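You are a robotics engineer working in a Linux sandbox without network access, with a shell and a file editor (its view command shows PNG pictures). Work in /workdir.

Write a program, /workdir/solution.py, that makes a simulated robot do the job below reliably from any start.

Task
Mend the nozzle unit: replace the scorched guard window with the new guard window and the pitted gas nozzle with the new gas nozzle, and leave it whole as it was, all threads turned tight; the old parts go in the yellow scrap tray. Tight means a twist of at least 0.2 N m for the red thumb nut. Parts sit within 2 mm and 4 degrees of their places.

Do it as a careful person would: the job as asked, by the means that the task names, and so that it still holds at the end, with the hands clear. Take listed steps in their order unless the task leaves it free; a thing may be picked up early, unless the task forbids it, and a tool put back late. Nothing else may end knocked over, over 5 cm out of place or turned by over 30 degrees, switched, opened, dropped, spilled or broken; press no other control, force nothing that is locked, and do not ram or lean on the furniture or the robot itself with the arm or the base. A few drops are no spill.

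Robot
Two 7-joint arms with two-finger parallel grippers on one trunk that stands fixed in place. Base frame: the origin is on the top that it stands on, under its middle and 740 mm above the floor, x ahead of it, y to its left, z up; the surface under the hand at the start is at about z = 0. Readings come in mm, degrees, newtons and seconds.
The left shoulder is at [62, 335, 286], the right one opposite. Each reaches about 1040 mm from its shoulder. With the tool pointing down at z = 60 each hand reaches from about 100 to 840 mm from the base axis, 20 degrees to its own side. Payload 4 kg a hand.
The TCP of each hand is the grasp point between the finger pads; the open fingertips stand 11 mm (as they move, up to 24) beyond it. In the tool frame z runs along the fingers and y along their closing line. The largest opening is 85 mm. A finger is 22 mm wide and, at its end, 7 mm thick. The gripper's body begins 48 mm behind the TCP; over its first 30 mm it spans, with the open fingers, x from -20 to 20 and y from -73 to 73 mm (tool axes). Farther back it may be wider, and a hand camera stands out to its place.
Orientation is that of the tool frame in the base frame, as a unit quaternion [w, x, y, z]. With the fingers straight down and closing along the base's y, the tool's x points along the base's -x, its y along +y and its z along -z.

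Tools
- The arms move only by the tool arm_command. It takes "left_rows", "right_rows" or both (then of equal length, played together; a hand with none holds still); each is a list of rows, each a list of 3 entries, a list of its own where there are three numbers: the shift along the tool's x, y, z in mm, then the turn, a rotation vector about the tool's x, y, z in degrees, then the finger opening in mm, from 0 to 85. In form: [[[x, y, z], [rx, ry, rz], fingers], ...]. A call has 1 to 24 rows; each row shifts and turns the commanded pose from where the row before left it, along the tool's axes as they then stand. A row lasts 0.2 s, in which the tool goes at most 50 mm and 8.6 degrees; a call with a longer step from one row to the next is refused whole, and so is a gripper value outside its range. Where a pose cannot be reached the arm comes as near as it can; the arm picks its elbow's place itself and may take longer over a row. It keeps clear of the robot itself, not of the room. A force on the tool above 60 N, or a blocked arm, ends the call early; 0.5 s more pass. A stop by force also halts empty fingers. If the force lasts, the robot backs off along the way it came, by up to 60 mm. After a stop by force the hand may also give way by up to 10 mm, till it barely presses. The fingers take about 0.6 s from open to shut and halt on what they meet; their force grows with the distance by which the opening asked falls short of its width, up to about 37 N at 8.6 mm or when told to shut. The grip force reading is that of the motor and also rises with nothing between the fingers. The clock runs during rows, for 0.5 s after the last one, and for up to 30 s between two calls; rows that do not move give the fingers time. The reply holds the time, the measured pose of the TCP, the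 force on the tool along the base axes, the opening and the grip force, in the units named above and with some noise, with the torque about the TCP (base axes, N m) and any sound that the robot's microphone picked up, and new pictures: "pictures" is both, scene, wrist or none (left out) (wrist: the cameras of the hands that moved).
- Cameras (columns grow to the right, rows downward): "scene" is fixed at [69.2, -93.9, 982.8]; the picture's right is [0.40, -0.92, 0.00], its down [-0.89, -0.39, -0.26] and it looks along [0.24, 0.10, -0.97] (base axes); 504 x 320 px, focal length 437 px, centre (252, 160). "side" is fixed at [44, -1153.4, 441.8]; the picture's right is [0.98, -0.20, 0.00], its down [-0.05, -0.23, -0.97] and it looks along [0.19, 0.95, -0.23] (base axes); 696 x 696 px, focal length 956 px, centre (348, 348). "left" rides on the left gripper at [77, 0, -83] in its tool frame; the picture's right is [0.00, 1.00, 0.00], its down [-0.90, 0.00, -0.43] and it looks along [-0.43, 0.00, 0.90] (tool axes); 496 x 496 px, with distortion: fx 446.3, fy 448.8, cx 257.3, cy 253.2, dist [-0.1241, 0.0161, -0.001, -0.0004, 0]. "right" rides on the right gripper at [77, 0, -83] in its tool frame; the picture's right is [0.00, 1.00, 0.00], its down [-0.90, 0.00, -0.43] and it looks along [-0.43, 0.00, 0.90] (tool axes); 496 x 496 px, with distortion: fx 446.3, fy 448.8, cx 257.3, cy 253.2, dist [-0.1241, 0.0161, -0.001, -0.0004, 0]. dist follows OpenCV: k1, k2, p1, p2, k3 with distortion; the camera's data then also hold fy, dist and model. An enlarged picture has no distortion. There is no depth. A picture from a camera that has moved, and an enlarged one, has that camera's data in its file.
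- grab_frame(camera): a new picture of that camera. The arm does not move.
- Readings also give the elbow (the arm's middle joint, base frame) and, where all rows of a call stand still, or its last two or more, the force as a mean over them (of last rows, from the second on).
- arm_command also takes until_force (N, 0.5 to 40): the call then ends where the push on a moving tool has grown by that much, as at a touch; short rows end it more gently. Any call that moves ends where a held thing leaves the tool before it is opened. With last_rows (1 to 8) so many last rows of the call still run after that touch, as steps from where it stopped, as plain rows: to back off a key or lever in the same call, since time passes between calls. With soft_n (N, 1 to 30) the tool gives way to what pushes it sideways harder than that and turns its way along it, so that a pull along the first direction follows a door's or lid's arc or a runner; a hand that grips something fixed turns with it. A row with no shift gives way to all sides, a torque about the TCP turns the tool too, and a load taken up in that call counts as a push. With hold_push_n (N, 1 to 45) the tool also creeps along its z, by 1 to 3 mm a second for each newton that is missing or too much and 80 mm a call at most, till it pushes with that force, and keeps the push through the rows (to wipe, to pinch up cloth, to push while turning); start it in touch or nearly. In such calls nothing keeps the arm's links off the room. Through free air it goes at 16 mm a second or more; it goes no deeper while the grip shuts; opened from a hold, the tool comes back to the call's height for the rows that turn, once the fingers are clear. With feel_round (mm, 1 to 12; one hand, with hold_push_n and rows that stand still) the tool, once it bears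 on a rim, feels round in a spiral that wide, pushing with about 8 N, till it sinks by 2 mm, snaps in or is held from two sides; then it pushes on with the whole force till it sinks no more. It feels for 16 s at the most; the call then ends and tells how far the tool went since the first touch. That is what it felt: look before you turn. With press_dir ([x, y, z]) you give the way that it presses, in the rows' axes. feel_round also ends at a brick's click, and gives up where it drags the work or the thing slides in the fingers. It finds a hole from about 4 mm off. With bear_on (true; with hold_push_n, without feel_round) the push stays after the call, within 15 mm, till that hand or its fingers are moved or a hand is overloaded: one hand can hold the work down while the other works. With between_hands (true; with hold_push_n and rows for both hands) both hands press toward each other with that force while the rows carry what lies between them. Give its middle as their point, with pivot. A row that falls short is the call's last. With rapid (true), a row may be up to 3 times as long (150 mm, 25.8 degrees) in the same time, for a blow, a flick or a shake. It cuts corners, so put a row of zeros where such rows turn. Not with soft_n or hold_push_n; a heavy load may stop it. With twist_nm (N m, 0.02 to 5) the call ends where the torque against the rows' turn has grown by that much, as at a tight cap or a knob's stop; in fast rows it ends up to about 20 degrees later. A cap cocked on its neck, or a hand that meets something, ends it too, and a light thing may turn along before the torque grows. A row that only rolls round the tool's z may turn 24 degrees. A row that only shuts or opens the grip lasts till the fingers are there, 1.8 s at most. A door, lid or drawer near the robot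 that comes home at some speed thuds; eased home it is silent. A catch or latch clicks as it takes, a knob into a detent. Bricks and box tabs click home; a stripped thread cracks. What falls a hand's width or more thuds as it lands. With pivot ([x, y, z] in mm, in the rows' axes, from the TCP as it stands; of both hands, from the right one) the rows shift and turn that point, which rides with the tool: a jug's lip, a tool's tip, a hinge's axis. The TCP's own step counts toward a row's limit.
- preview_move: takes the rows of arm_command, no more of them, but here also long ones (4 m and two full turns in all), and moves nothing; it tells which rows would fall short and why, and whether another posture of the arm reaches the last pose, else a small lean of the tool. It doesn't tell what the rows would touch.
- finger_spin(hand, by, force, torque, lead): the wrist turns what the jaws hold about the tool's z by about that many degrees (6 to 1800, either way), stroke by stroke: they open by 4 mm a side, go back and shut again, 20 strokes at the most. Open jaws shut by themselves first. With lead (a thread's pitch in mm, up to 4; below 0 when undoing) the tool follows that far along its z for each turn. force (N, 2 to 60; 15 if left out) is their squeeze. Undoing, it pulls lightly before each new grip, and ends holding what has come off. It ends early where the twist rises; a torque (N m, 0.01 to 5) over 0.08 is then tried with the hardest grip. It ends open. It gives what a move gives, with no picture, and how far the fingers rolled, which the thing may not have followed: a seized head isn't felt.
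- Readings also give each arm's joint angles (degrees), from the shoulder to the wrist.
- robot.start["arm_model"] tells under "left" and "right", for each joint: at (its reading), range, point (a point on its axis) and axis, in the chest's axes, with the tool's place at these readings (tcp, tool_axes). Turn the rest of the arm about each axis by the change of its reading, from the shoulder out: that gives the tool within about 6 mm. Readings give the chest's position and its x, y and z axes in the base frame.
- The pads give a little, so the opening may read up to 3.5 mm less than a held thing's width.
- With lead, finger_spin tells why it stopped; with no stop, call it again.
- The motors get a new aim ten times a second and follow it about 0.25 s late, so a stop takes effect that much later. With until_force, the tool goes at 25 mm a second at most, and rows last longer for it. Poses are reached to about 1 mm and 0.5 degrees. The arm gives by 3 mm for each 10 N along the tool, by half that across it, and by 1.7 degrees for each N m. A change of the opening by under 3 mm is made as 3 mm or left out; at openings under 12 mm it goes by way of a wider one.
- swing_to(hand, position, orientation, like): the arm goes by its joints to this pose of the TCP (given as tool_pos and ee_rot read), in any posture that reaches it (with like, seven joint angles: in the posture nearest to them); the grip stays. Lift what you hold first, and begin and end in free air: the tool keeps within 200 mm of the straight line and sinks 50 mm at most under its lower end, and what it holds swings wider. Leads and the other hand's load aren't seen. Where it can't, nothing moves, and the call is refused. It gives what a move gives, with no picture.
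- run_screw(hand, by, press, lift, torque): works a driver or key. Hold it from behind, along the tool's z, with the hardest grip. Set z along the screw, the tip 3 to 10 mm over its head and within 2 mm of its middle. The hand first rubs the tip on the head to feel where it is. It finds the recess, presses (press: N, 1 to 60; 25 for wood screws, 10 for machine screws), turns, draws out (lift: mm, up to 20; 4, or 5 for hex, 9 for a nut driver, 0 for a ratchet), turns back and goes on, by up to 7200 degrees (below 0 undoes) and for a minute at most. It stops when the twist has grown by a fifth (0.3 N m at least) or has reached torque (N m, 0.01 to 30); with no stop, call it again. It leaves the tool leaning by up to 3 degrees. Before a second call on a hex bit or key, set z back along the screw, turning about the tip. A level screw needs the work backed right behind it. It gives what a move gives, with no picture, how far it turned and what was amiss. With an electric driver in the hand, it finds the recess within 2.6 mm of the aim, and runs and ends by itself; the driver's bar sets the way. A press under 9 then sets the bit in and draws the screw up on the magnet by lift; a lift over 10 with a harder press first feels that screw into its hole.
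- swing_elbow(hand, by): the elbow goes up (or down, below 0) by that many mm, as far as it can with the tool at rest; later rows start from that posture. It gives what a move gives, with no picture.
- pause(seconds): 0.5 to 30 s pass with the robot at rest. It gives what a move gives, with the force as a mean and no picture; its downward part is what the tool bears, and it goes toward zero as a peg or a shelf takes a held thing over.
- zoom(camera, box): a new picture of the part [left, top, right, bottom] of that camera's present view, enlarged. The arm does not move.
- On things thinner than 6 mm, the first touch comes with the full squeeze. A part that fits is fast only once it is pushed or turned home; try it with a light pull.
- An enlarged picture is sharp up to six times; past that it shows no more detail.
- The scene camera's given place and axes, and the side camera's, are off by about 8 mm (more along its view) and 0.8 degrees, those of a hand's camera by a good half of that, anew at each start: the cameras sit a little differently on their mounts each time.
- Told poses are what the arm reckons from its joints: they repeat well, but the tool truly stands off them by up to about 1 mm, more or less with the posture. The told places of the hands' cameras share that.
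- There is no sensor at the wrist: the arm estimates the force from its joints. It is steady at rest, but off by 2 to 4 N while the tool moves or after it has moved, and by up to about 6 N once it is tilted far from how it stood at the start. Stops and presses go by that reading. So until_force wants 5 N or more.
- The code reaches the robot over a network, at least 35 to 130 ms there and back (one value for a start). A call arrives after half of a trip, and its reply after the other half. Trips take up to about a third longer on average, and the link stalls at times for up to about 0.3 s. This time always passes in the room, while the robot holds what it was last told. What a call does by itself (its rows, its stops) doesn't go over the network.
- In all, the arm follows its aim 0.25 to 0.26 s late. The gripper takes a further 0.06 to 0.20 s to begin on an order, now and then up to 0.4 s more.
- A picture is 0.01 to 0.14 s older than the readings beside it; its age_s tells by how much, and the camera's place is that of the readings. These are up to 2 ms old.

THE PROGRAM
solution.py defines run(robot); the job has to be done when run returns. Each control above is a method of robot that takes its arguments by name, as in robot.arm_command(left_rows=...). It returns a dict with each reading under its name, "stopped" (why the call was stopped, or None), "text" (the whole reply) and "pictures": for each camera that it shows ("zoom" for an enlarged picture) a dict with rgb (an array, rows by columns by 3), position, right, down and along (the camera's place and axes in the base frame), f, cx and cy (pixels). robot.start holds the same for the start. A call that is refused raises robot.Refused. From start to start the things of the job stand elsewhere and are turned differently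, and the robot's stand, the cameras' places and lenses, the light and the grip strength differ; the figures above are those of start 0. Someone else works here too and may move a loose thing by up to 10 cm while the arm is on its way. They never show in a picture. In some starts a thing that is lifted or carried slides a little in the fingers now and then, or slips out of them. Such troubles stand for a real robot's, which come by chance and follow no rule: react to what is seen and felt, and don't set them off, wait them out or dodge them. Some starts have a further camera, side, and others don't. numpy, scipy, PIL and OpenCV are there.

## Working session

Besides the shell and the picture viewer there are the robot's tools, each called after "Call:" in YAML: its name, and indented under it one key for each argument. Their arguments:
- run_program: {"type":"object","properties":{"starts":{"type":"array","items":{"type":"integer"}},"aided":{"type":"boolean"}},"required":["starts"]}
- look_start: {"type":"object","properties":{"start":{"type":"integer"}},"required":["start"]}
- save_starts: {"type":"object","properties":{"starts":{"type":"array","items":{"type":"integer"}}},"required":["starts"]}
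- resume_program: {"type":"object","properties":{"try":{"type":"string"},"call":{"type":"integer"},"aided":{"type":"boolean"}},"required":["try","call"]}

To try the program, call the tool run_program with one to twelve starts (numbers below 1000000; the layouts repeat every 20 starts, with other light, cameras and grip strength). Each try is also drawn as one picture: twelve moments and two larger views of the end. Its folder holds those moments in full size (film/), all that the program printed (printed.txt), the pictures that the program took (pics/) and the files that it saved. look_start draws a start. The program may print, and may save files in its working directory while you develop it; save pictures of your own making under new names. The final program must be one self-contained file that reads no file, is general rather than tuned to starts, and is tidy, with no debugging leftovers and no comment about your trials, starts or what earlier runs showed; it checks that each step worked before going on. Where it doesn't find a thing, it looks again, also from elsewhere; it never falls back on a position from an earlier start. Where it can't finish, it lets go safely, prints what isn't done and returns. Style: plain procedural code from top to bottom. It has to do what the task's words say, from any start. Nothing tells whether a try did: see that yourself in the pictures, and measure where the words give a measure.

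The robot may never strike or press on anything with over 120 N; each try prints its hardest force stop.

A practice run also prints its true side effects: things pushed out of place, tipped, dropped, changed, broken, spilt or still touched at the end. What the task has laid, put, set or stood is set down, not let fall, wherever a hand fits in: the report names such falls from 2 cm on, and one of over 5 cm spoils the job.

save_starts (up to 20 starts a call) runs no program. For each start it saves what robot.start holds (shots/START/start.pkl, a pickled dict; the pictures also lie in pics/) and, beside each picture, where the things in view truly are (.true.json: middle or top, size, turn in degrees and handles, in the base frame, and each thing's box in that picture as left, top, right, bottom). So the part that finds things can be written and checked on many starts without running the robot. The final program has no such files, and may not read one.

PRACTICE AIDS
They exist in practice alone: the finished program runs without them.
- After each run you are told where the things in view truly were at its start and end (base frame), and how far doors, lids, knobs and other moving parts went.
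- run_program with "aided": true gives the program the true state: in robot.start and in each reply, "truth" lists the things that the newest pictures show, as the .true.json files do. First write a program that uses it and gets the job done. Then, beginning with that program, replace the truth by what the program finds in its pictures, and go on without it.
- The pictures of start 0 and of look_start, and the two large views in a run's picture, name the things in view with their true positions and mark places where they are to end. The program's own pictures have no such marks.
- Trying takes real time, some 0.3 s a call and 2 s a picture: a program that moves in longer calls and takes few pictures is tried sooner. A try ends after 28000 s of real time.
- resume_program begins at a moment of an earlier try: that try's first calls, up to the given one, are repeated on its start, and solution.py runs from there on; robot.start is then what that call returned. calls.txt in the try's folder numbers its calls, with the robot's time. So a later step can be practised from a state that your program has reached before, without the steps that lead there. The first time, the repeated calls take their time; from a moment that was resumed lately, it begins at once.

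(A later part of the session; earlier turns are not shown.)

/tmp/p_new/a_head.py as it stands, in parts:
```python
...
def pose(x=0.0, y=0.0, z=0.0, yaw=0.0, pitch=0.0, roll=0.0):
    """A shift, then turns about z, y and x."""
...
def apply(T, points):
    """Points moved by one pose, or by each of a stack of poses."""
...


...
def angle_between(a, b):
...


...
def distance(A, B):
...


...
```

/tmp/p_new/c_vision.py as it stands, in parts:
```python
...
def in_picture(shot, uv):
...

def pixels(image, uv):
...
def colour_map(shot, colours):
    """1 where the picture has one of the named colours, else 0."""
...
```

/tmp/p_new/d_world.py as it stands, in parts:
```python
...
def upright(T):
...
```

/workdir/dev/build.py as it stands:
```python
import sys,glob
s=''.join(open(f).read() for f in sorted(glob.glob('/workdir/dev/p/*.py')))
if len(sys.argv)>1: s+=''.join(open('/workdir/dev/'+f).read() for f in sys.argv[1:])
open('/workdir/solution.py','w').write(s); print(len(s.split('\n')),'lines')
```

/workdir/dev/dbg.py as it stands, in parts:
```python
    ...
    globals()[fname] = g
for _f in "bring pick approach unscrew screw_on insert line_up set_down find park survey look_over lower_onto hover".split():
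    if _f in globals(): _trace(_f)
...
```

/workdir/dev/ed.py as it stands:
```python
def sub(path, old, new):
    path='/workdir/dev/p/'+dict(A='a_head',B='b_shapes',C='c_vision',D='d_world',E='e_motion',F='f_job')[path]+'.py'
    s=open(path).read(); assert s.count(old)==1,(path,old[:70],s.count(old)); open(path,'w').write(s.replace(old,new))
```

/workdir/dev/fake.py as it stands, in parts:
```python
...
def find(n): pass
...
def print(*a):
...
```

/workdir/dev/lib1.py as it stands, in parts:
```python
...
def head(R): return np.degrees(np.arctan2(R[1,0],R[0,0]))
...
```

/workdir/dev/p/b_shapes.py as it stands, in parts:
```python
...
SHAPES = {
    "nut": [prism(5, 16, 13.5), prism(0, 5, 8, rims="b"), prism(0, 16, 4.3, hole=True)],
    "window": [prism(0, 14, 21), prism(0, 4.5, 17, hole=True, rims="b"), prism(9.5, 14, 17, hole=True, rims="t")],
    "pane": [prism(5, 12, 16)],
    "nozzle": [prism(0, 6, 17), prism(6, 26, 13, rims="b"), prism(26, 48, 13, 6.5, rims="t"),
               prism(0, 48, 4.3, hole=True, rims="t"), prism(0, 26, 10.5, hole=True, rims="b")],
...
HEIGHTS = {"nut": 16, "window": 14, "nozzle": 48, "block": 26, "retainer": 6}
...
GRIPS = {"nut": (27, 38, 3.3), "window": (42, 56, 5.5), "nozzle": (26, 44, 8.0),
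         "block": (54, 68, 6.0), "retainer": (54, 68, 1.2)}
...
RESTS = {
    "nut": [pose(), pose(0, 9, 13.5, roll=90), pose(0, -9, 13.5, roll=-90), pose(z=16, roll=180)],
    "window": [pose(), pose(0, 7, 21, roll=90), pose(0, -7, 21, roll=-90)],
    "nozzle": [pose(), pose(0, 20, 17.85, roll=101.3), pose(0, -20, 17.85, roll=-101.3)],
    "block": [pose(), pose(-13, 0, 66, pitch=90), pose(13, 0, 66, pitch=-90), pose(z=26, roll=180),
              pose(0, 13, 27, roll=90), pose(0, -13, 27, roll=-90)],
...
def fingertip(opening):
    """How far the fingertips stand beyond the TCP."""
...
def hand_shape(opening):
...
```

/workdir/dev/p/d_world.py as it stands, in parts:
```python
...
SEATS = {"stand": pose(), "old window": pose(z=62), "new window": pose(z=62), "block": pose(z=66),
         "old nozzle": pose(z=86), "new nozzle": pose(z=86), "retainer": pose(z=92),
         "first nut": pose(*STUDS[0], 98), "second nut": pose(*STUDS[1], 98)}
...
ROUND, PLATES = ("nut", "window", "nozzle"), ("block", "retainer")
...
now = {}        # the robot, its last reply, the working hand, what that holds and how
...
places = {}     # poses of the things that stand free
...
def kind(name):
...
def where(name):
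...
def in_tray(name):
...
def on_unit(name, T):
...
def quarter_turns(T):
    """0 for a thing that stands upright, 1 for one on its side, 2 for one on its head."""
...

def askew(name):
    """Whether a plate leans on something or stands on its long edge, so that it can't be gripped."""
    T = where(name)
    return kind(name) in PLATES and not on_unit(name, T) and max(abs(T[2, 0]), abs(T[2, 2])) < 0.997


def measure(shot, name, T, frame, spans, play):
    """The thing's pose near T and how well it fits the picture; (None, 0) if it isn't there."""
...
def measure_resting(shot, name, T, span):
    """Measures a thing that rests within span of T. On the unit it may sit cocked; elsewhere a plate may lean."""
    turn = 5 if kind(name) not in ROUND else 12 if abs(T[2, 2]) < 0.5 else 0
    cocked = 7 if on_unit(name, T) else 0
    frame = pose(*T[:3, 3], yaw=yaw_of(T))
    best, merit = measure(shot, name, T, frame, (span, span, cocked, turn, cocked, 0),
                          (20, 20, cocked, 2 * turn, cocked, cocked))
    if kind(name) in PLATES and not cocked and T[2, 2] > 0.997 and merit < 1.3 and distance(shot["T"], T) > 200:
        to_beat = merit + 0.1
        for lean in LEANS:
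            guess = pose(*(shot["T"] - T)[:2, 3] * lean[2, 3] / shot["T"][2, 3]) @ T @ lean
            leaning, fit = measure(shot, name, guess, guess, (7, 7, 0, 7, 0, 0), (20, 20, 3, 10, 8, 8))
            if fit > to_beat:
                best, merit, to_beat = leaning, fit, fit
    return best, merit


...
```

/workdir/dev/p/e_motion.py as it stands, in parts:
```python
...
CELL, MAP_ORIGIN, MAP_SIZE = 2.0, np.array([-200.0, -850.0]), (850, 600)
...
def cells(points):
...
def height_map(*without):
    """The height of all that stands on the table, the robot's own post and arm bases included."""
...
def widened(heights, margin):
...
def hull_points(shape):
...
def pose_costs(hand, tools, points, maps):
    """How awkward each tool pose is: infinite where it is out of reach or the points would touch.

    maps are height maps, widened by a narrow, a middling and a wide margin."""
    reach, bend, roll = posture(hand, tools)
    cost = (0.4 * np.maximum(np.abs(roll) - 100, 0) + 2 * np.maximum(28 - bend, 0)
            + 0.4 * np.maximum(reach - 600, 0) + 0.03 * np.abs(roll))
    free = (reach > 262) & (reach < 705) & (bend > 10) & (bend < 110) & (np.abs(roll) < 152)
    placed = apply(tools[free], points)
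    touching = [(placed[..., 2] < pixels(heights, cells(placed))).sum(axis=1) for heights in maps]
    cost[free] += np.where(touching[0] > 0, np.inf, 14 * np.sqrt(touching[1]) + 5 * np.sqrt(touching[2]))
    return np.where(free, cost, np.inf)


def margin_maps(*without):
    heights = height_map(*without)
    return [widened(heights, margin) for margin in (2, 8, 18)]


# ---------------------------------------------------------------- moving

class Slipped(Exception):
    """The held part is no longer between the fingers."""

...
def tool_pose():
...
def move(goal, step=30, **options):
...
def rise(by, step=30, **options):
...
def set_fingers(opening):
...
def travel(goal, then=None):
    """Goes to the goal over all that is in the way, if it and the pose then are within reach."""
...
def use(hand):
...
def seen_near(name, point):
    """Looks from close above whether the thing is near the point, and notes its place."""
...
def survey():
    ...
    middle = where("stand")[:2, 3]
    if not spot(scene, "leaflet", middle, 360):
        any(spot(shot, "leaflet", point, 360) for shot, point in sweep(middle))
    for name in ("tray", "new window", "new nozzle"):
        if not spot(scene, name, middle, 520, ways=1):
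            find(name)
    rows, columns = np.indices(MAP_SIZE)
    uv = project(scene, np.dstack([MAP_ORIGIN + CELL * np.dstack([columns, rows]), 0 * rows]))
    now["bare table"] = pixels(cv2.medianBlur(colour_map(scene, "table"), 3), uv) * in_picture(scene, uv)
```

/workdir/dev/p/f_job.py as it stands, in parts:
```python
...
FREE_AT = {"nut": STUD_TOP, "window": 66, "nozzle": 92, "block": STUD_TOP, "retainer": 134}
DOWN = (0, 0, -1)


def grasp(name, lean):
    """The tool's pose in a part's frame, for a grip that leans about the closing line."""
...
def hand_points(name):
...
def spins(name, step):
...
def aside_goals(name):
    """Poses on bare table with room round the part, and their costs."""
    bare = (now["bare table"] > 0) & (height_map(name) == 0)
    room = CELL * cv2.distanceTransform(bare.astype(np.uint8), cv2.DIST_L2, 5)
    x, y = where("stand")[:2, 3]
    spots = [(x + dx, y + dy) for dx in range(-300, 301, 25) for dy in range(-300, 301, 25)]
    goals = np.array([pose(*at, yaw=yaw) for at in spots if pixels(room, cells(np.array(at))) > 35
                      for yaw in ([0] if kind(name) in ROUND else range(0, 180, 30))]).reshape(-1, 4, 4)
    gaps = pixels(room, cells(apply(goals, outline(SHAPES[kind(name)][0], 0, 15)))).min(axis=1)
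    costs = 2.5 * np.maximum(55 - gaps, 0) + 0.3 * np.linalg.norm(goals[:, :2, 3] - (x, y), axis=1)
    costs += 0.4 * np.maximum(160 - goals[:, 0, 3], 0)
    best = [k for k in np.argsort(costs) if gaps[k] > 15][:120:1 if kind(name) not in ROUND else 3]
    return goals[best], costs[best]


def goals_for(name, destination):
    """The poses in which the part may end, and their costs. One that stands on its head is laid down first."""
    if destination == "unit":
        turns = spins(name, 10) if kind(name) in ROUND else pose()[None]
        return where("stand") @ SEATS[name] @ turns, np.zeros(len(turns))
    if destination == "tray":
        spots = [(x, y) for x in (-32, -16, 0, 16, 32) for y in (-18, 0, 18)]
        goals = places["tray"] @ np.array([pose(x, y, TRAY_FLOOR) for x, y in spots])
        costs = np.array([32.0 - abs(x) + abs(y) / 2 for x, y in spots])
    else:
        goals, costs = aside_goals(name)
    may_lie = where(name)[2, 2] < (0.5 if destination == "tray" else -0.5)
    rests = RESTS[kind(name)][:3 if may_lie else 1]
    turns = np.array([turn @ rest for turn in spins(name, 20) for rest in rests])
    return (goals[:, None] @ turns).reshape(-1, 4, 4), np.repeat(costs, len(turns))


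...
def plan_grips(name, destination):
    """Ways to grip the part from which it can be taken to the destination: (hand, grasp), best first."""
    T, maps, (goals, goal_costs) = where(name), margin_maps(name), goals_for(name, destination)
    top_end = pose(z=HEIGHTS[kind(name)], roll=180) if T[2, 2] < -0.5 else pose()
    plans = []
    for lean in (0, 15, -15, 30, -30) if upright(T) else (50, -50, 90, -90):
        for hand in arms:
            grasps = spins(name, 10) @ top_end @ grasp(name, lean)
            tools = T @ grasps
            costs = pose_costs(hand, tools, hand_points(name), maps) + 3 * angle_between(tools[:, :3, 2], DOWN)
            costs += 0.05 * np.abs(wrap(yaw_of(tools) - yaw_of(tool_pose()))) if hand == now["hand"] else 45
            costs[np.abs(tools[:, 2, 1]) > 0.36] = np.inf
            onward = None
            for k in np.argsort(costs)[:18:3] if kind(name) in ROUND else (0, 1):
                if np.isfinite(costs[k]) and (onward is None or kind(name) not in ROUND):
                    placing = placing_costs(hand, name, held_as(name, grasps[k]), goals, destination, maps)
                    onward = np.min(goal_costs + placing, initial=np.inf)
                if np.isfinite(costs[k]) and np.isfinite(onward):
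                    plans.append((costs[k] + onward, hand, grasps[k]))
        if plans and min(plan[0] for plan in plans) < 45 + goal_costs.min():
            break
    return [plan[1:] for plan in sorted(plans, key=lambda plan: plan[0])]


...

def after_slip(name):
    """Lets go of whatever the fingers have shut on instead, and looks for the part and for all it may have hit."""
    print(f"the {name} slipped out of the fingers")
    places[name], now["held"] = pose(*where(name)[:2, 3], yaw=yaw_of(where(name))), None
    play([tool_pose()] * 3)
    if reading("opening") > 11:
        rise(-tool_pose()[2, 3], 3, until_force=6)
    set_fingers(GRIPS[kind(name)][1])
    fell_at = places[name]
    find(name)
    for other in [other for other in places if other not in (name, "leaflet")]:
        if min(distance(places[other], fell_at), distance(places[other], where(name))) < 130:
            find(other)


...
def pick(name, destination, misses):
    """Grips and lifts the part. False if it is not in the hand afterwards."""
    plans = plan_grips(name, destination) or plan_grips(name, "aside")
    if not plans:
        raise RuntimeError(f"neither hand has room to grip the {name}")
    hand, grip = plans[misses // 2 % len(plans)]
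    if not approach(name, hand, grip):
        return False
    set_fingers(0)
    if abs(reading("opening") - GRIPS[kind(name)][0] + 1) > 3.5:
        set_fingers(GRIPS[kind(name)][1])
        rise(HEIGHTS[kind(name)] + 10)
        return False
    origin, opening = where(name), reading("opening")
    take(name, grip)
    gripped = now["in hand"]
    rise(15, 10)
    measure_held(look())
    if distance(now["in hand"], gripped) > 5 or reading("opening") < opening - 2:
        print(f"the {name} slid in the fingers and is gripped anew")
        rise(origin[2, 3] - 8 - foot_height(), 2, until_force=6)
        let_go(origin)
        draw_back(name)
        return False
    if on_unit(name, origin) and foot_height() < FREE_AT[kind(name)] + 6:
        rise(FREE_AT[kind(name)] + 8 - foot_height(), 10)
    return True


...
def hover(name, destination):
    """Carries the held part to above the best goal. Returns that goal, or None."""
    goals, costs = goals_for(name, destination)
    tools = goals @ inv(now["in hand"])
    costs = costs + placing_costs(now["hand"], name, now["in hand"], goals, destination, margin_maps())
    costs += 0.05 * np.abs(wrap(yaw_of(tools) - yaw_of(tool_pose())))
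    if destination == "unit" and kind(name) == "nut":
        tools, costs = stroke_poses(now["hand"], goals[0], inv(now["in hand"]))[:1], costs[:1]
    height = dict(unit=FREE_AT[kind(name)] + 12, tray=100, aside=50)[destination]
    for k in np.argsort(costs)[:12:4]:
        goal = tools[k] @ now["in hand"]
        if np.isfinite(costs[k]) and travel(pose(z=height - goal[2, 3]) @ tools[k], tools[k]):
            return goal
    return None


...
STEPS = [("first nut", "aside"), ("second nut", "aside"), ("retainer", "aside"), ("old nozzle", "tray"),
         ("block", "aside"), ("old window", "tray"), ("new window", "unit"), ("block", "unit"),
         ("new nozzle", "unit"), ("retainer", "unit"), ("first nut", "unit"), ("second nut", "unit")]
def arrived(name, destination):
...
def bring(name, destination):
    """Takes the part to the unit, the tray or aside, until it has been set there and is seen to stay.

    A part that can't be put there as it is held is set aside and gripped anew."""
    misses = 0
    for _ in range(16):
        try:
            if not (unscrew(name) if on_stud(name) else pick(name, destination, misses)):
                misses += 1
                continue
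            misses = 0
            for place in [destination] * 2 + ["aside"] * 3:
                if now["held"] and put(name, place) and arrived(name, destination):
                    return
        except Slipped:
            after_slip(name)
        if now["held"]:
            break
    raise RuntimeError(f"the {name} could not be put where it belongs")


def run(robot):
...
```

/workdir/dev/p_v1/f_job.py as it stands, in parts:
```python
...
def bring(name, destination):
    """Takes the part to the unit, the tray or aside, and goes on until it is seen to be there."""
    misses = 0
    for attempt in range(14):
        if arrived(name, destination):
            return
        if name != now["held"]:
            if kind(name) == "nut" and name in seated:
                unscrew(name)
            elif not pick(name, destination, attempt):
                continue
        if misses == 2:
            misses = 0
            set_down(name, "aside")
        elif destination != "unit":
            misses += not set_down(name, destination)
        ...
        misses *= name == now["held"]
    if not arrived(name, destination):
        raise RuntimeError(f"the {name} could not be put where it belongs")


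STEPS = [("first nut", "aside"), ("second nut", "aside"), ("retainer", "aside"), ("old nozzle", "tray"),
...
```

```bash
cd /workdir && cat > /tmp/e1.py <<'EOF'
exec(open('/workdir/dev/ed.py').read())
sub('D','''def askew(name):
    """Whether a plate leans on something or stands on its long edge, so that it can't be gripped."""
    T = where(name)
    return kind(name) in PLATES and not on_unit(name, T) and max(abs(T[2, 0]), abs(T[2, 2])) < 0.997


''','')
sub('D','''    cocked = 7 if on_unit(name, T) else 0
''','''    askew = kind(name) in PLATES and np.abs(T[2, :3]).max() < 0.997
    cocked = 7 if askew or on_unit(name, T) else 0
''')
sub('E','''    free = (reach > 262) & (reach < 705) & (bend > 10) & (bend < 110) & (np.abs(roll) < 152)
''','''    free = (reach > 262) & (reach < 705) & (bend > 10) & (bend < 110) & (np.abs(roll) < 152) & (tools[:, 2, 2] < -0.5)
''')
sub('E','''def margin_maps(*without):
    heights = height_map(*without)
    return [widened(heights, margin) for margin in (2, 8, 18)]
''','''def margin_maps(*without):
    heights = height_map(*without)
    return [widened(heights, margin) for margin in (2, 8, 18)]


def room_map(free):
    """For each cell of a map, the distance to the nearest one that is not free."""
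    return CELL * cv2.distanceTransform(free.astype(np.uint8), cv2.DIST_L2, 5)
''')
sub('E','''    now["bare table"] = pixels(cv2.medianBlur(colour_map(scene, "table"), 3), uv) * in_picture(scene, uv)
''','''    now["bare table"] = pixels(cv2.medianBlur(colour_map(scene, "table"), 3), uv) * in_picture(scene, uv)
''')
sub('F','''    """Poses on bare table with room round the part, and their costs."""
    bare = (now["bare table"] > 0) & (height_map(name) == 0)
    room = CELL * cv2.distanceTransform(bare.astype(np.uint8), cv2.DIST_L2, 5)
    x, y = where("stand")[:2, 3]
''','''    """Poses on bare table with room round the part and nothing under its way to the unit, and their costs."""
    room = room_map(now["bare table"] * (height_map(name) == 0))
    passage = room_map(height_map(name, *seated) == 0)
    x, y = where("stand")[:2, 3]
''')
sub('F','''    costs += 0.4 * np.maximum(160 - goals[:, 0, 3], 0)
''','''    costs += 0.4 * np.maximum(160 - goals[:, 0, 3], 0)
    costs += 0.7 * np.maximum(80 - pixels(passage, cells(np.linspace(goals[:, :2, 3], (x, y), 12))).min(axis=0), 0)
''')
sub('F','''    """The poses in which the part may end, and their costs. One that stands on its head is laid down first."""''',
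'''    """The poses in which the part may end, and their costs.

    One that has fallen over is stood up, by way of lying where it can be gripped again if need be."""''')
sub('F','''    may_lie = where(name)[2, 2] < (0.5 if destination == "tray" else -0.5)
    rests = RESTS[kind(name)][:3 if may_lie else 1]
    turns = np.array([turn @ rest for turn in spins(name, 20) for rest in rests])
    return (goals[:, None] @ turns).reshape(-1, 4, 4), np.repeat(costs, len(turns))
''','''    rests = RESTS[kind(name)][:(1, 3, 4)[quarter_turns(where(name))]]
    turns = np.array([turn @ rest for turn in spins(name, 20) for rest in rests])
    goals, costs = (goals[:, None] @ turns).reshape(-1, 4, 4), np.repeat(costs, len(turns))
    if destination == "aside" and len(rests) > 1:
        lying, maps = quarter_turns(goals) == 1, margin_maps(name)
        next_grips = [pose_costs(hand, goals[lying] @ turn @ grasp(name, -50), hand_points(name), maps)
                      for hand in arms for turn in spins(name, 90)]
        costs[lying] += np.min(next_grips, axis=0, initial=200)
        costs += 400 * quarter_turns(goals)
    return goals, costs
''')
sub('F','''    top_end = pose(z=HEIGHTS[kind(name)], roll=180) if T[2, 2] < -0.5 else pose()
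    plans = []
    for lean in (0, 15, -15, 30, -30) if upright(T) else (50, -50, 90, -90):
''','''    top_end = pose(z=HEIGHTS[kind(name)] + 2, roll=180) if quarter_turns(T) == 2 else pose()
    plans = []
    for lean in LEANS_OF_GRIP[quarter_turns(T)]:
''')
sub('F','''DOWN = (0, 0, -1)
''','''# How the hand may lean against the axis of a part that stands upright, lies, or stands on its head.
LEANS_OF_GRIP = ((0, 15, -15, 30, -30), (-50, 50, 90, -90), (40, -40, 0))
DOWN = (0, 0, -1)
''')
sub('F','''def after_slip(name):
    """Lets go of whatever the fingers have shut on instead, and looks for the part and for all it may have hit."""
''','''def look_round(name):
    """Looks for a part that has fallen or been dragged, and at all the loose things that it may have hit."""
    find(name)
    for other in [other for other in places if other not in (name, "leaflet")]:
        seen_near(other, places[other][:2, 3])


def after_slip(name):
    """Lets go of whatever the fingers have shut on instead, and looks for the part."""
''')
sub('F','''    fell_at = places[name]
    find(name)
    for other in [other for other in places if other not in (name, "leaflet")]:
        if min(distance(places[other], fell_at), distance(places[other], where(name))) < 130:
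            find(other)
''','''    look_round(name)


def drag_clear(name):
    """Sets the shut fingertips on a part that can't be gripped where it lies, and drags it toward free room."""
    T, maps = where(name), margin_maps(name)
    points = apply(T, hull_points(SHAPES[kind(name)]))
    middle = points[:, :2].mean(axis=0)
    top = points[np.linalg.norm(points[:, :2] - middle, axis=1) < 25, 2].max()
    room = np.minimum(room_map(now["bare table"] * (height_map(name) == 0)), 40)
    ways = np.array([pose(yaw=yaw)[:3, 0] for yaw in range(0, 360, 15)])
    merits = np.mean([pixels(room, cells(points + far * ways[:, None])) for far in (25, 50, 75)], axis=(0, 2))
    merits -= 30 * np.rint(abs(T[2, 1])) * ways @ T[:3, 2]      # a block on its side tips onto its underside
    drag = pose(*75 * ways[merits.argmax()])
    tools = np.array([pose(*middle, top + 8, yaw, lean, 180) @ pose(x=-11 * np.sign(lean), z=-fingertip(0))
                      for yaw in range(0, 360, 15) for lean in (25, -25, 45, -45)])
    costs = {hand: sum(pose_costs(hand, shift @ tools, hull_points(hand_shape(0)), maps) for shift in (pose(), drag))
             + angle_between(tools[:, :3, 2], DOWN) for hand in arms}
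    hand = min(costs, key=lambda hand: costs[hand].min())
    if np.isfinite(costs[hand].min()):
        print(f"the {name} can't be gripped where it lies and is dragged clear")
        use(hand)
        set_fingers(0)
        tool = tools[costs[hand].argmin()]
        if travel(pose(z=30) @ tool, then=drag @ tool):
            rise(-55, 4, until_force=7)
            move(drag @ tool_pose(), 5, until_force=20)
            rise(60)
        set_fingers(GRIPS[kind(name)][1])
    look_round(name)
''')
sub('F','''    if not plans:
        raise RuntimeError(f"neither hand has room to grip the {name}")
    hand, grip''','''    on_table = not (in_tray(name) or on_unit(name, where(name)))
    if on_table and (not plans or misses % 5 == 4):
        drag_clear(name)
        return False
    if not plans:
        if name in places:
            find(name)
        return False
    hand, grip''')
sub('F','''    height = dict(unit=FREE_AT[kind(name)] + 12, tray=100, aside=50)[destination]
    for k in np.argsort(costs)[:12:4]:
        goal = tools[k] @ now["in hand"]
        if np.isfinite(costs[k]) and travel(pose(z=height - goal[2, 3]) @ tools[k], tools[k]):
            return goal
''','''    lift = dict(unit=FREE_AT[kind(name)] + 12 - SEATS[name][2, 3], tray=96, aside=25)[destination]
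    for k in np.argsort(costs)[:12:4]:
        if np.isfinite(costs[k]) and travel(pose(z=lift) @ tools[k], tools[k]):
            return tools[k] @ now["in hand"]
''')
sub('F','''    for _ in range(16):
        try:
            if not (unscrew''','''    for _ in range(20):
        try:
            if not (unscrew''')
sub('F','''            break
    raise RuntimeError(f"the {name} could not be put where it belongs")
''','''            break
    if not arrived(name, destination):
        raise RuntimeError(f"the {name} could not be put where it belongs")
''')
EOF
python3 /tmp/e1.py && grep -n "upright(" dev/p/*; time python3 dev/fake.py 0 1 2 3 4 5 6 7 8 9 10 11 12 13 14 15 16 17 18 19 2>&1 | cut -c1-420
```

```text
0 t=544 calls=268 pics=70 cpu=6 firstnut R -82/0>210,130 170 | seconnut R -91/0>160,55 170 | retainer R 90/0>160,-70 90 | old nzle R 90/15>257,-259 42 | blockock R 90/0>210,255 30 | old wdow L -60/0>277,-199 -98 | new wdow L -126/0>285,-20 -120 | blockock R 30/-0>285,-20 90 | new nzle R 82/-0>285,-20 80 | retainer L -90/0>285,-20 -90 | firstnut R 70/-0>285,32 -82 | seconnut R 60/-0>285,-72 -91
     !! reach left [456. 296. 349.] [545.] [83.] [-175.]
1 t=489 calls=254 pics=70 cpu=5 firstnut R -84/0>185,80 170 | seconnut R -92/-0>210,-45 150 | retainer R 90/-0>160,180 30 | old nzle R 40/0>383,-174 60 | blockock R 90/-0>385,255 -0 | old wdow R 50/-0>361,-234 60 | new wdow R 61/-0>335,30 60 | blockock R -0/0>335,30 90 | new nzle R 89/-0>335,30 90 | retainer R 30/0>335,30 90 | firstnut R 90/-0>335,82 -84 | seconnut R 60/-0>335,-22 -92
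2 t=561 calls=270 pics=70 cpu=4 firstnut R -79/0>185,80 170 | seconnut R -90/0>235,205 170 | retainer L -90/0>85,-145 -60 | old nzle L -60/0>264,-257 -91 | blockock L -90/0>410,230 30 | old wdow L -50/0>252,-319 -91 | new wdow R -21/15>235,-70 80 | blockock R 30/0>235,-70 -90 | new nzle R -31/-0>235,-70 -40 | retainer L -60/0>235,-70 -90 | firstnut L -100/0>235,-18 157 | seconnut R 70/0>235,-122 -90
3 t=496 calls=257 pics=70 cpu=4 firstnut R -99/0>470,-140 30 | seconnut R -106/0>570,-140 70 | retainer R 0/0>345,-215 30 | old nzle R 30/0>704,-85 -5 | blockock R 0/0>520,-215 0 | old wdow R 0/-15>766,-101 -5 | new wdow R -5/0>470,-15 -0 | blockock R -0/0>470,-15 -0 | new nzle R 52/-0>470,-15 50 | retainer R 30/-0>470,-15 0 | firstnut R 0/0>418,-15 -99 | seconnut R 40/-0>522,-15 -106
4 t=493 calls=255 pics=70 cpu=5 firstnut R -87/0>185,55 170 | seconnut R -97/0>185,-45 110 | retainer R 90/-0>235,230 120 | old nzle R 120/15>302,-321 67 | blockock R 90/-0>435,130 120 | old wdow R 110/15>294,-257 87 | new wdow R 49/-0>335,-20 50 | blockock R 120/0>335,-20 90 | new nzle R 86/-0>335,-20 80 | retainer R 120/0>335,-20 90 | firstnut R 90/-0>335,32 -87 | seconnut R 60/-0>335,-72 -97
5 t=517 calls=258 pics=70 cpu=5 firstnut R -79/0>160,55 170 | seconnut R -86/0>210,180 170 | retainer R 90/0>385,-145 -0 | old nzle L -50/0>154,-170 -86 | blockock L -90/15>285,330 -0 | old wdow L -50/0>160,-106 -86 | new wdow L -87/-0>285,30 -80 | blockock L -0/15>285,30 -90 | new nzle R 69/0>285,30 70 | retainer R -0/0>285,30 90 | firstnut R 80/0>285,82 -79 | seconnut R 60/0>285,-22 -86
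     !! reach right [ 450. -304.  341.] [535.] [81.] [176.]
6 t=490 calls=255 pics=70 cpu=4 firstnut R -91/0>460,55 130 | seconnut R -103/0>210,-70 150 | retainer R 90/-0>260,180 60 | old nzle R 60/-0>318,-261 76 | blockock R 90/15>185,-195 60 | old wdow R 80/15>314,-325 56 | new wdow R 86/0>335,-70 80 | blockock R 60/15>335,-70 90 | new nzle R 86/0>335,-70 80 | retainer R 60/0>335,-70 90 | firstnut R 90/0>335,-18 -91 | seconnut R 50/0>335,-122 -103
7 t=525 calls=264 pics=70 cpu=4 firstnut R -67/0>160,180 150 | seconnut R -72/0>85,155 170 | retainer R 90/-0>435,-245 90 | old nzle L -70/0>235,-250 -67 | blockock L -90/-0>85,-145 -90 | old wdow L -90/-0>269,-304 -67 | new wdow L -67/0>185,30 -70 | blockock L -90/-0>185,30 -90 | new nzle R 14/0>185,30 40 | retainer R 90/-0>185,30 90 | firstnut R 90/-0>185,82 -67 | seconnut R 80/0>185,-22 -72
8 t=526 calls=264 pics=70 cpu=4 firstnut R -87/0>210,55 150 | seconnut R -97/0>335,130 130 | retainer L -90/0>185,-95 -90 | old nzle L -90/-15>370,-301 -62 | blockock L -90/0>285,-195 -150 | old wdow R 50/0>390,-361 98 | new wdow L 19/-0>335,-20 -50 | blockock L -150/0>335,-20 -90 | new nzle L -83/0>335,-20 -80 | retainer L -90/0>335,-20 -90 | firstnut L -90/0>335,32 173 | seconnut L -40/-0>335,-72 164
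9 t=521 calls=260 pics=70 cpu=4 firstnut R -74/0>285,-20 130 | seconnut R -79/0>360,5 90 | retainer R 90/0>235,305 30 | old nzle L -40/0>216,-198 -78 | blockock L -90/0>385,305 -90 | old wdow L -90/0>214,-134 -78 | new wdow L -50/0>285,130 -50 | blockock L -90/0>285,130 -90 | new nzle L -142/15>285,130 -130 | retainer R 30/0>285,130 90 | firstnut R 50/0>285,182 -74 | seconnut R 80/0>285,78 -79
10 t=492 calls=255 pics=70 cpu=4 firstnut R -87/0>210,55 150 | seconnut R -97/-0>435,130 150 | retainer R 90/-0>235,155 150 | old nzle R 140/-0>296,-230 88 | blockock R 90/15>160,-95 60 | old wdow R 80/15>282,-292 68 | new wdow R 69/0>335,-20 70 | blockock R 60/15>335,-20 90 | new nzle R 83/0>335,-20 80 | retainer R 150/-0>335,-20 90 | firstnut R 90/-0>335,32 -87 | seconnut R 50/-0>335,-72 -97
11 t=519 calls=261 pics=70 cpu=4 firstnut R -87/0>210,55 150 | seconnut R -97/0>210,-45 150 | retainer R 90/0>160,180 60 | old nzle L -50/0>228,-233 -102 | blockock L -90/0>435,205 -30 | old wdow L -50/0>204,-293 -102 | new wdow L -62/0>335,-20 -60 | blockock L -30/0>335,-20 -90 | new nzle L -87/0>335,-20 -80 | retainer R 60/0>335,-20 90 | firstnut R 90/0>335,32 -87 | seconnut R 60/0>335,-72 -97
12 t=516 calls=261 pics=70 cpu=4 firstnut R -87/0>210,-20 150 | seconnut R -97/0>435,-145 110 | retainer R 90/0>185,105 60 | old nzle L -50/0>221,-215 -51 | blockock L -90/0>385,205 -90 | old wdow L -90/0>253,-271 -71 | new wdow L -93/0>335,-20 -90 | blockock L -90/0>335,-20 -90 | new nzle L -27/15>335,-20 -50 | retainer R 60/0>335,-20 90 | firstnut R 90/0>335,32 -87 | seconnut R 50/0>335,-72 -97
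13 t=521 calls=260 pics=70 cpu=4 firstnut R -87/0>310,130 150 | seconnut R -97/0>185,130 170 | retainer L -90/-0>160,-120 -150 | old nzle L -140/-0>304,-226 -88 | blockock L -90/-0>435,155 30 | old wdow L -50/0>318,-288 -68 | new wdow L -65/0>335,-20 -60 | blockock L 30/0>335,-20 -90 | new nzle L -55/0>335,-20 -50 | retainer L -150/-0>335,-20 -90 | firstnut L -30/0>335,32 173 | seconnut R 70/0>335,-72 -97
14 t=547 calls=269 pics=70 cpu=4 firstnut R -82/0>285,130 130 | seconnut R -91/0>160,130 170 | retainer L -90/-0>185,-170 -30 | old nzle R 50/0>440,-278 43 | blockock R 90/0>360,-170 30 | old wdow R 50/0>402,-330 43 | new wdow R 42/0>285,-20 50 | blockock R 30/0>285,-20 90 | new nzle R 33/0>285,-20 40 | retainer L -30/-0>285,-20 -90 | firstnut L -50/-0>285,32 167 | seconnut R 80/0>285,-72 -91
15 t=518 calls=261 pics=70 cpu=4 firstnut R -79/0>160,55 170 | seconnut R -86/0>160,-45 110 | retainer R 90/0>110,155 60 | old nzle R 60/0>275,-154 94 | blockock R 90/0>260,305 60 | old wdow L -50/0>291,-216 -66 | new wdow L -68/0>285,30 -60 | blockock R 60/0>285,30 90 | new nzle R 85/0>285,30 80 | retainer R 60/0>285,30 90 | firstnut R 80/0>285,82 -79 | seconnut R 110/0>285,-22 -86
16 t=582 calls=271 pics=70 cpu=5 firstnut R -84/0>235,30 130 | seconnut R -98/0>185,180 170 | retainer L -90/0>110,-145 -90 | old nzle L -90/-15>207,-385 -86 | blockock L -90/0>210,-270 0 | old wdow R 80/15>223,-447 -66 | new wdow R -2/15>235,-120 80 | blockock L 0/-0>235,-120 -90 | new nzle R 83/-0>235,-120 80 | retainer L -90/-0>235,-120 -90 | firstnut L -50/-0>235,-68 154 | seconnut R 80/-0>235,-172 -98
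17 t=527 calls=261 pics=70 cpu=4 firstnut R -87/0>235,105 150 | seconnut R -97/0>360,-170 50 | retainer R 90/0>235,255 60 | old nzle L -50/0>211,-256 -61 | blockock L -90/0>435,280 -60 | old wdow L -60/0>231,-316 -61 | new wdow L -53/0>335,-20 -50 | blockock L -60/0>335,-20 -90 | new nzle L -152/0>335,-20 -140 | retainer R 60/0>335,-20 90 | firstnut R 90/0>335,32 -87 | seconnut R 50/0>335,-72 -97
18 t=490 calls=255 pics=70 cpu=4 firstnut R -87/-0>335,130 130 | seconnut R -97/-0>210,80 170 | retainer R 90/-0>185,-45 60 | old nzle R 60/-0>309,-156 98 | blockock R 90/-0>210,230 90 | old wdow R 90/-0>307,-220 78 | new wdow R 76/-0>335,-20 70 | blockock R 90/-0>335,-20 90 | new nzle R 92/-0>335,-20 90 | retainer R 60/-0>335,-20 90 | firstnut R 90/-0>335,32 -87 | seconnut R 60/-0>335,-72 -97
19 t=523 calls=263 pics=70 cpu=4 firstnut R -82/0>210,130 170 | seconnut R -91/0>385,-120 110 | retainer R 90/0>285,205 120 | old nzle L -60/0>233,-303 -109 | blockock L -90/0>310,-195 -30 | old wdow L -110/-15>201,-359 -109 | new wdow L -46/0>285,-20 -50 | blockock L -30/0>285,-20 -90 | new nzle L 23/-0>285,-20 -40 | retainer R 120/0>285,-20 90 | firstnut R 90/0>285,32 -82 | seconnut R 30/0>285,-72 -91
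real	1m25.562s
user	1m24.339s
sys	0m1.172s
```

```bash
cd /workdir && cat >> dev/inj.py <<'EOF'
_find = find
def find(name):
    if len([1 for l in open("log.txt") if "PRINT done" in l]) >= len(STEPS): raise RuntimeError("end of test")
    _find(name)
EOF
cat > dev/inj_r.py <<'EOF'
_P = dict(retainer=1)
STEPS[2:] = [("retainer", "aside"), ("retainer", "unit")] * 3
EOF
cat > dev/inj_n.py <<'EOF'
_P = dict(nut=1)
STEPS[2:] = [("first nut", "unit"), ("second nut", "unit")]
EOF
sed -i 's/for _f in "bring pick approach/for _f in "bring drag_clear pick approach/' dev/dbg.py
python3 dev/build.py dbg.py inj.py inj_n.py
```

```text
1547 lines
```

Call:
run_program:
  starts: [0,2,3,5,8,9,13,16]
  aided: true

```text
start 0: the program ran to its end; ended at 839 s after 448 calls; force stops 0; side effects: none; picture: runs/014_start0/film.png
truly, at the start (base frame, mm): new guard window middle [378.0, 48.0, 7.0], turned -26.0 degrees; cross jet block middle [285.0, -20.0, 79.0], turned -90.0 degrees; new gas nozzle middle [287.0, 184.0, 24.0], turned -98.0 degrees; nozzle retainer middle [285.0, -20.0, 95.0], turned -90.0 degrees; red thumb nut middle [285.0, 32.0, 106.0], turned -90.0 degrees; red thumb nut middle [285.0, -72.0, 106.0], turned -90.0 degrees; pitted gas nozzle middle [285.0, -20.0, 110.0], turned -90.0 degrees; yellow scrap tray top [267.0, -229.0, 4.0], turned -108.0 degrees; nozzle unit leaflet middle [548.0, -19.0, 133.0], turned -82.0 degrees; yellow scrap tray middle [267.0, -229.0, 15.0], turned -108.0 degrees
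truly, at the end (base frame, mm): new guard window middle [378.0, 48.0, 7.0], turned -26.0 degrees; cross jet block middle [285.0, -20.0, 79.0], turned -90.0 degrees; new gas nozzle middle [287.0, 184.0, 24.0], turned -98.0 degrees; nozzle retainer middle [285.0, -20.0, 95.0], turned -90.0 degrees; red thumb nut middle [285.0, 32.0, 106.0], turned 22.0 degrees; red thumb nut middle [285.0, -72.0, 106.0], turned -145.0 degrees; pitted gas nozzle middle [285.0, -20.0, 110.0], turned -90.0 degrees; yellow scrap tray top [267.0, -229.0, 4.0], turned -108.0 degrees
[78] the first nut slipped out of the fingers
solution.py:1448: UserWarning: Gimbal lock detected. Setting third angle to zero since it is not possible to uniquely determine all angles.
  if isinstance(x, (tuple, list)): return "(" + ",".join(_s(y) for y in x[:6]) + (",..%d" % len(x) if len(x) > 6 else "") + ")"
[177] the second nut slipped out of the fingers
[227] the first nut slipped out of the fingers
[358] the second nut slipped out of the fingers
[444] stopped: end of test
[444] not done: the last look into the tray
t=839 calls=448 cpu=79

start 2: the program ran to its end; ended at 845 s after 482 calls; force stops 0; side effects: none; picture: runs/014_start2/film.png
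truly, at the start (base frame, mm): new guard window middle [153.0, 266.0, 7.0], turned -1.0 degrees; cross jet block middle [235.0, -70.0, 79.0], turned -90.0 degrees; new gas nozzle middle [302.0, 103.0, 24.0], turned -161.0 degrees; nozzle retainer middle [235.0, -70.0, 95.0], turned -90.0 degrees; red thumb nut middle [235.0, -18.0, 106.0], turned -90.0 degrees; red thumb nut middle [235.0, -122.0, 106.0], turned -90.0 degrees; pitted gas nozzle middle [235.0, -70.0, 110.0], turned -90.0 degrees; yellow scrap tray top [258.0, -288.0, 4.0], turned -101.0 degrees; nozzle unit leaflet middle [481.0, -92.0, 133.0], turned -93.0 degrees; yellow scrap tray middle [258.0, -288.0, 15.0], turned -101.0 degrees
truly, at the end (base frame, mm): new guard window middle [153.0, 266.0, 7.0], turned -1.0 degrees; cross jet block middle [235.0, -70.0, 79.0], turned -90.0 degrees; new gas nozzle middle [302.0, 103.0, 24.0], turned -161.0 degrees; nozzle retainer middle [235.0, -70.0, 95.0], turned -90.0 degrees; red thumb nut middle [185.0, 104.0, 8.0], turned 167.0 degrees; red thumb nut middle [255.0, -19.0, 16.0], turned -110.0 degrees; pitted gas nozzle middle [235.0, -70.0, 110.0], turned -90.0 degrees; yellow scrap tray top [258.0, -288.0, 4.0], turned -101.0 degrees
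[77] the first nut slipped out of the fingers
solution.py:1448: UserWarning: Gimbal lock detected. Setting third angle to zero since it is not possible to uniquely determine all angles.
  if isinstance(x, (tuple, list)): return "(" + ",".join(_s(y) for y in x[:6]) + (",..%d" % len(x) if len(x) > 6 else "") + ")"
[175] the second nut slipped out of the fingers
[477] stopped: the second nut could not be put where it belongs
[477] not done: second nut to aside, first nut to unit, second nut to unit
t=845 calls=482 cpu=169

start 3: the program ran to its end; ended at 861 s after 421 calls; force stops 0; side effects: none; picture: runs/014_start3/film.png
truly, at the start (base frame, mm): new guard window middle [586.0, 18.0, 7.0], turned -5.0 degrees; cross jet block middle [470.0, -15.0, 79.0], turned 0.0 degrees; new gas nozzle middle [514.0, 63.0, 24.0], turned 122.0 degrees; nozzle retainer middle [470.0, -15.0, 95.0], turned 0.0 degrees; red thumb nut middle [418.0, -15.0, 106.0], turned 0.0 degrees; red thumb nut middle [522.0, -15.0, 106.0], turned 0.0 degrees; pitted gas nozzle middle [470.0, -15.0, 110.0], turned 0.0 degrees; yellow scrap tray top [736.0, -84.0, 4.0], turned -15.0 degrees; nozzle unit leaflet middle [527.0, 208.0, 133.0], turned 2.0 degrees
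truly, at the end (base frame, mm): new guard window middle [586.0, 18.0, 7.0], turned -5.0 degrees; cross jet block middle [470.0, -15.0, 79.0], turned 0.0 degrees; new gas nozzle middle [514.0, 63.0, 24.0], turned 122.0 degrees; nozzle retainer middle [470.0, -15.0, 95.0], turned 0.0 degrees; red thumb nut middle [418.0, -15.0, 106.0], turned -25.0 degrees; red thumb nut middle [522.0, -15.0, 106.0], turned 27.0 degrees; pitted gas nozzle middle [470.0, -15.0, 110.0], turned 0.0 degrees; yellow scrap tray top [736.0, -84.0, 4.0], turned -15.0 degrees; bracket leaflet middle [470.0, 591.0, 133.0], turned 180.0 degrees
[76] the first nut slipped out of the fingers
solution.py:1448: UserWarning: Gimbal lock detected. Setting third angle to zero since it is not possible to uniquely determine all angles.
  if isinstance(x, (tuple, list)): return "(" + ",".join(_s(y) for y in x[:6]) + (",..%d" % len(x) if len(x) > 6 else "") + ")"
[174] the second nut slipped out of the fingers
solution.py:1160: UserWarning: Gimbal lock detected. Setting third angle to zero since it is not possible to uniquely determine all angles.
  if not approach(name, hand, grip):
solution.py:1464: UserWarning: Gimbal lock detected. Setting third angle to zero since it is not possible to uniquely determine all angles.
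  _log("->" if enter else fname + " " + " ".join(_s(x) for x in a[:2]) + " ->", fname if enter else "", _s(r), extra(a, r) if extra else "", "" if enter else "cpu %.1f" % (_time.process_time() - t0))
[242] the first nut slipped out of the fingers
[323] the second nut slipped out of the fingers
[417] stopped: end of test
[417] not done: the last look into the tray
t=861 calls=421 cpu=73

start 5: the program ran to its end; ended at 817 s after 440 calls; force stops 0; side effects: none; picture: runs/014_start5/film.png
truly, at the start (base frame, mm): new guard window middle [335.0, 150.0, 7.0], turned 33.0 degrees; cross jet block middle [285.0, 30.0, 79.0], turned -90.0 degrees; new gas nozzle middle [291.0, 226.0, 24.0], turned -91.0 degrees; nozzle retainer middle [285.0, 30.0, 95.0], turned -90.0 degrees; red thumb nut middle [285.0, 82.0, 106.0], turned -90.0 degrees; red thumb nut middle [285.0, -22.0, 106.0], turned -90.0 degrees; pitted gas nozzle middle [285.0, 30.0, 110.0], turned -90.0 degrees; yellow scrap tray top [157.0, -138.0, 4.0], turned -96.0 degrees; nozzle unit leaflet middle [541.0, 145.0, 133.0], turned -92.0 degrees; yellow scrap tray middle [157.0, -138.0, 15.0], turned -96.0 degrees
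truly, at the end (base frame, mm): new guard window middle [335.0, 150.0, 7.0], turned 33.0 degrees; cross jet block middle [285.0, 30.0, 79.0], turned -90.0 degrees; new gas nozzle middle [291.0, 226.0, 24.0], turned -91.0 degrees; nozzle retainer middle [285.0, 30.0, 95.0], turned -90.0 degrees; red thumb nut middle [285.0, 82.0, 106.0], turned 137.0 degrees; red thumb nut middle [285.0, -22.0, 106.0], turned -136.0 degrees; pitted gas nozzle middle [285.0, 30.0, 110.0], turned -90.0 degrees; yellow scrap tray top [157.0, -138.0, 4.0], turned -96.0 degrees
[79] the first nut slipped out of the fingers
[174] the second nut slipped out of the fingers
solution.py:1448: UserWarning: Gimbal lock detected. Setting third angle to zero since it is not possible to uniquely determine all angles.
  if isinstance(x, (tuple, list)): return "(" + ",".join(_s(y) for y in x[:6]) + (",..%d" % len(x) if len(x) > 6 else "") + ")"
[243] the first nut slipped out of the fingers
solution.py:1160: UserWarning: Gimbal lock detected. Setting third angle to zero since it is not possible to uniquely determine all angles.
  if not approach(name, hand, grip):
solution.py:1464: UserWarning: Gimbal lock detected. Setting third angle to zero since it is not possible to uniquely determine all angles.
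  _log("->" if enter else fname + " " + " ".join(_s(x) for x in a[:2]) + " ->", fname if enter else "", _s(r), extra(a, r) if extra else "", "" if enter else "cpu %.1f" % (_time.process_time() - t0))
[368] the second nut slipped out of the fingers
[436] stopped: end of test
[436] not done: the last look into the tray
t=817 calls=440 cpu=66

start 8: the program ran to its end; ended at 410 s after 245 calls; force stops 0; side effects: none; picture: runs/014_start8/film.png
truly, at the start (base frame, mm): new guard window middle [430.0, 274.0, 7.0], turned 99.0 degrees; cross jet block middle [335.0, -20.0, 79.0], turned -90.0 degrees; new gas nozzle middle [421.0, 190.0, 24.0], turned -23.0 degrees; nozzle retainer middle [335.0, -20.0, 95.0], turned -90.0 degrees; red thumb nut middle [335.0, 32.0, 106.0], turned -90.0 degrees; red thumb nut middle [335.0, -72.0, 106.0], turned -90.0 degrees; pitted gas nozzle middle [335.0, -20.0, 110.0], turned -90.0 degrees; yellow scrap tray top [380.0, -331.0, 4.0], turned -72.0 degrees; nozzle unit leaflet middle [599.0, -123.0, 133.0], turned -88.0 degrees; yellow scrap tray middle [380.0, -331.0, 15.0], turned -72.0 degrees
truly, at the end (base frame, mm): new guard window middle [430.0, 274.0, 7.0], turned 99.0 degrees; cross jet block middle [335.0, -20.0, 79.0], turned -90.0 degrees; new gas nozzle middle [421.0, 190.0, 24.0], turned -23.0 degrees; nozzle retainer middle [335.0, -20.0, 95.0], turned -90.0 degrees; red thumb nut middle [210.0, -95.0, 8.0], turned 114.0 degrees; red thumb nut middle [335.0, -72.0, 113.0], turned -94.0 degrees; pitted gas nozzle middle [335.0, -20.0, 110.0], turned -90.0 degrees; yellow scrap tray top [380.0, -331.0, 4.0], turned -72.0 degrees
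[78] the first nut slipped out of the fingers
solution.py:1448: UserWarning: Gimbal lock detected. Setting third angle to zero since it is not possible to uniquely determine all angles.
  if isinstance(x, (tuple, list)): return "(" + ",".join(_s(y) for y in x[:6]) + (",..%d" % len(x) if len(x) > 6 else "") + ")"
[229] stopped: the second nut could not be put where it belongs
[229] not done: second nut to aside, first nut to unit, second nut to unit
t=410 calls=245 cpu=24

start 9: the program ran to its end; ended at 1390 s after 747 calls; force stops 0; side effects: none; picture: runs/014_start9/film.png
truly, at the start (base frame, mm): new guard window middle [386.0, 108.0, 7.0], turned 110.0 degrees; cross jet block middle [285.0, 130.0, 79.0], turned -90.0 degrees; new gas nozzle middle [207.0, 133.0, 24.0], turned 128.0 degrees; nozzle retainer middle [285.0, 130.0, 95.0], turned -90.0 degrees; red thumb nut middle [285.0, 182.0, 106.0], turned -90.0 degrees; red thumb nut middle [285.0, 78.0, 106.0], turned -90.0 degrees; pitted gas nozzle middle [285.0, 130.0, 110.0], turned -90.0 degrees; yellow scrap tray top [219.0, -173.0, 4.0], turned -89.0 degrees; nozzle unit leaflet middle [550.0, 196.0, 133.0], turned -91.0 degrees
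truly, at the end (base frame, mm): new guard window middle [390.0, 109.0, 7.0], turned 111.0 degrees; cross jet block middle [285.0, 130.0, 79.0], turned -90.0 degrees; new gas nozzle middle [207.0, 133.0, 24.0], turned 128.0 degrees; nozzle retainer middle [285.0, 130.0, 95.0], turned -90.0 degrees; red thumb nut middle [266.0, 211.0, 8.0], turned 40.0 degrees; red thumb nut middle [285.0, 78.0, 106.0], turned -72.0 degrees; pitted gas nozzle middle [285.0, 130.0, 110.0], turned -90.0 degrees; yellow scrap tray top [219.0, -173.0, 4.0], turned -89.0 degrees
[76] the first nut slipped out of the fingers
[155] the second nut slipped out of the fingers
[473] the first nut slipped out of the fingers
[487] the first nut can't be gripped where it lies and is dragged clear
[744] stopped: the second nut could not be put where it belongs
[744] not done: second nut to unit
t=1390 calls=747 cpu=369

start 13: the program ran to its end; ended at 1001 s after 565 calls; force stops 0; side effects: none; picture: runs/014_start13/film.png
truly, at the start (base frame, mm): new guard window middle [373.0, 220.0, 7.0], turned -35.0 degrees; cross jet block middle [335.0, -20.0, 79.0], turned -90.0 degrees; new gas nozzle middle [176.0, 5.0, 24.0], turned 25.0 degrees; nozzle retainer middle [335.0, -20.0, 95.0], turned -90.0 degrees; red thumb nut middle [335.0, 32.0, 106.0], turned -90.0 degrees; red thumb nut middle [335.0, -72.0, 106.0], turned -90.0 degrees; pitted gas nozzle middle [335.0, -20.0, 110.0], turned -90.0 degrees; yellow scrap tray top [311.0, -257.0, 4.0], turned -78.0 degrees; nozzle unit leaflet middle [564.0, -130.0, 133.0], turned -91.0 degrees; yellow scrap tray middle [311.0, -257.0, 15.0], turned -78.0 degrees
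truly, at the end (base frame, mm): new guard window middle [373.0, 220.0, 7.0], turned -35.0 degrees; cross jet block middle [335.0, -20.0, 79.0], turned -90.0 degrees; new gas nozzle middle [174.0, 6.0, 24.0], turned 25.0 degrees; nozzle retainer middle [335.0, -20.0, 95.0], turned -90.0 degrees; red thumb nut middle [335.0, 60.0, 8.0], turned -149.0 degrees; red thumb nut middle [210.0, -95.0, 8.0], turned 101.0 degrees; scorched guard window middle [335.0, -20.0, 69.0], turned -90.0 degrees; pitted gas nozzle middle [335.0, -20.0, 110.0], turned -90.0 degrees; yellow scrap tray top [311.0, -257.0, 4.0], turned -78.0 degrees
[77] the first nut slipped out of the fingers
[172] the second nut slipped out of the fingers
solution.py:1448: UserWarning: Gimbal lock detected. Setting third angle to zero since it is not possible to uniquely determine all angles.
  if isinstance(x, (tuple, list)): return "(" + ",".join(_s(y) for y in x[:6]) + (",..%d" % len(x) if len(x) > 6 else "") + ")"
solution.py:1160: UserWarning: Gimbal lock detected. Setting third angle to zero since it is not possible to uniquely determine all angles.
  if not approach(name, hand, grip):
solution.py:1464: UserWarning: Gimbal lock detected. Setting third angle to zero since it is not possible to uniquely determine all angles.
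  _log("->" if enter else fname + " " + " ".join(_s(x) for x in a[:2]) + " ->", fname if enter else "", _s(r), extra(a, r) if extra else "", "" if enter else "cpu %.1f" % (_time.process_time() - t0))
[258] the first nut slipped out of the fingers
[560] stopped: the first nut could not be put where it belongs
[560] not done: first nut to unit, second nut to unit
t=1001 calls=565 cpu=187

start 16: the program ran to its end; ended at 782 s after 459 calls; force stops 0; side effects: none; picture: runs/014_start16/film.png
truly, at the start (base frame, mm): new guard window middle [120.0, -1.0, 7.0], turned -2.0 degrees; cross jet block middle [235.0, -120.0, 79.0], turned -90.0 degrees; new gas nozzle middle [130.0, 112.0, 24.0], turned 63.0 degrees; nozzle retainer middle [235.0, -120.0, 95.0], turned -90.0 degrees; red thumb nut middle [235.0, -68.0, 106.0], turned -90.0 degrees; red thumb nut middle [235.0, -172.0, 106.0], turned -90.0 degrees; pitted gas nozzle middle [235.0, -120.0, 110.0], turned -90.0 degrees; yellow scrap tray top [215.0, -416.0, 4.0], turned -76.0 degrees; nozzle unit leaflet middle [430.0, -103.0, 133.0], turned -86.0 degrees; bracket leaflet middle [841.0, -120.0, 133.0], turned 90.0 degrees; yellow scrap tray middle [215.0, -416.0, 15.0], turned -76.0 degrees
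truly, at the end (base frame, mm): new guard window middle [120.0, -1.0, 7.0], turned -2.0 degrees; cross jet block middle [235.0, -120.0, 79.0], turned -90.0 degrees; new gas nozzle middle [130.0, 112.0, 24.0], turned 63.0 degrees; nozzle retainer middle [235.0, -120.0, 95.0], turned -90.0 degrees; red thumb nut middle [241.0, -25.0, 8.0], turned -61.0 degrees; red thumb nut middle [303.0, -56.0, 8.0], turned -134.0 degrees; pitted gas nozzle middle [235.0, -120.0, 110.0], turned -90.0 degrees; yellow scrap tray top [215.0, -416.0, 4.0], turned -76.0 degrees
[78] the first nut slipped out of the fingers
[367] the second nut slipped out of the fingers
[442] stopped: the second nut could not be put where it belongs
[442] not done: second nut to aside, first nut to unit, second nut to unit
t=782 calls=459 cpu=137
```

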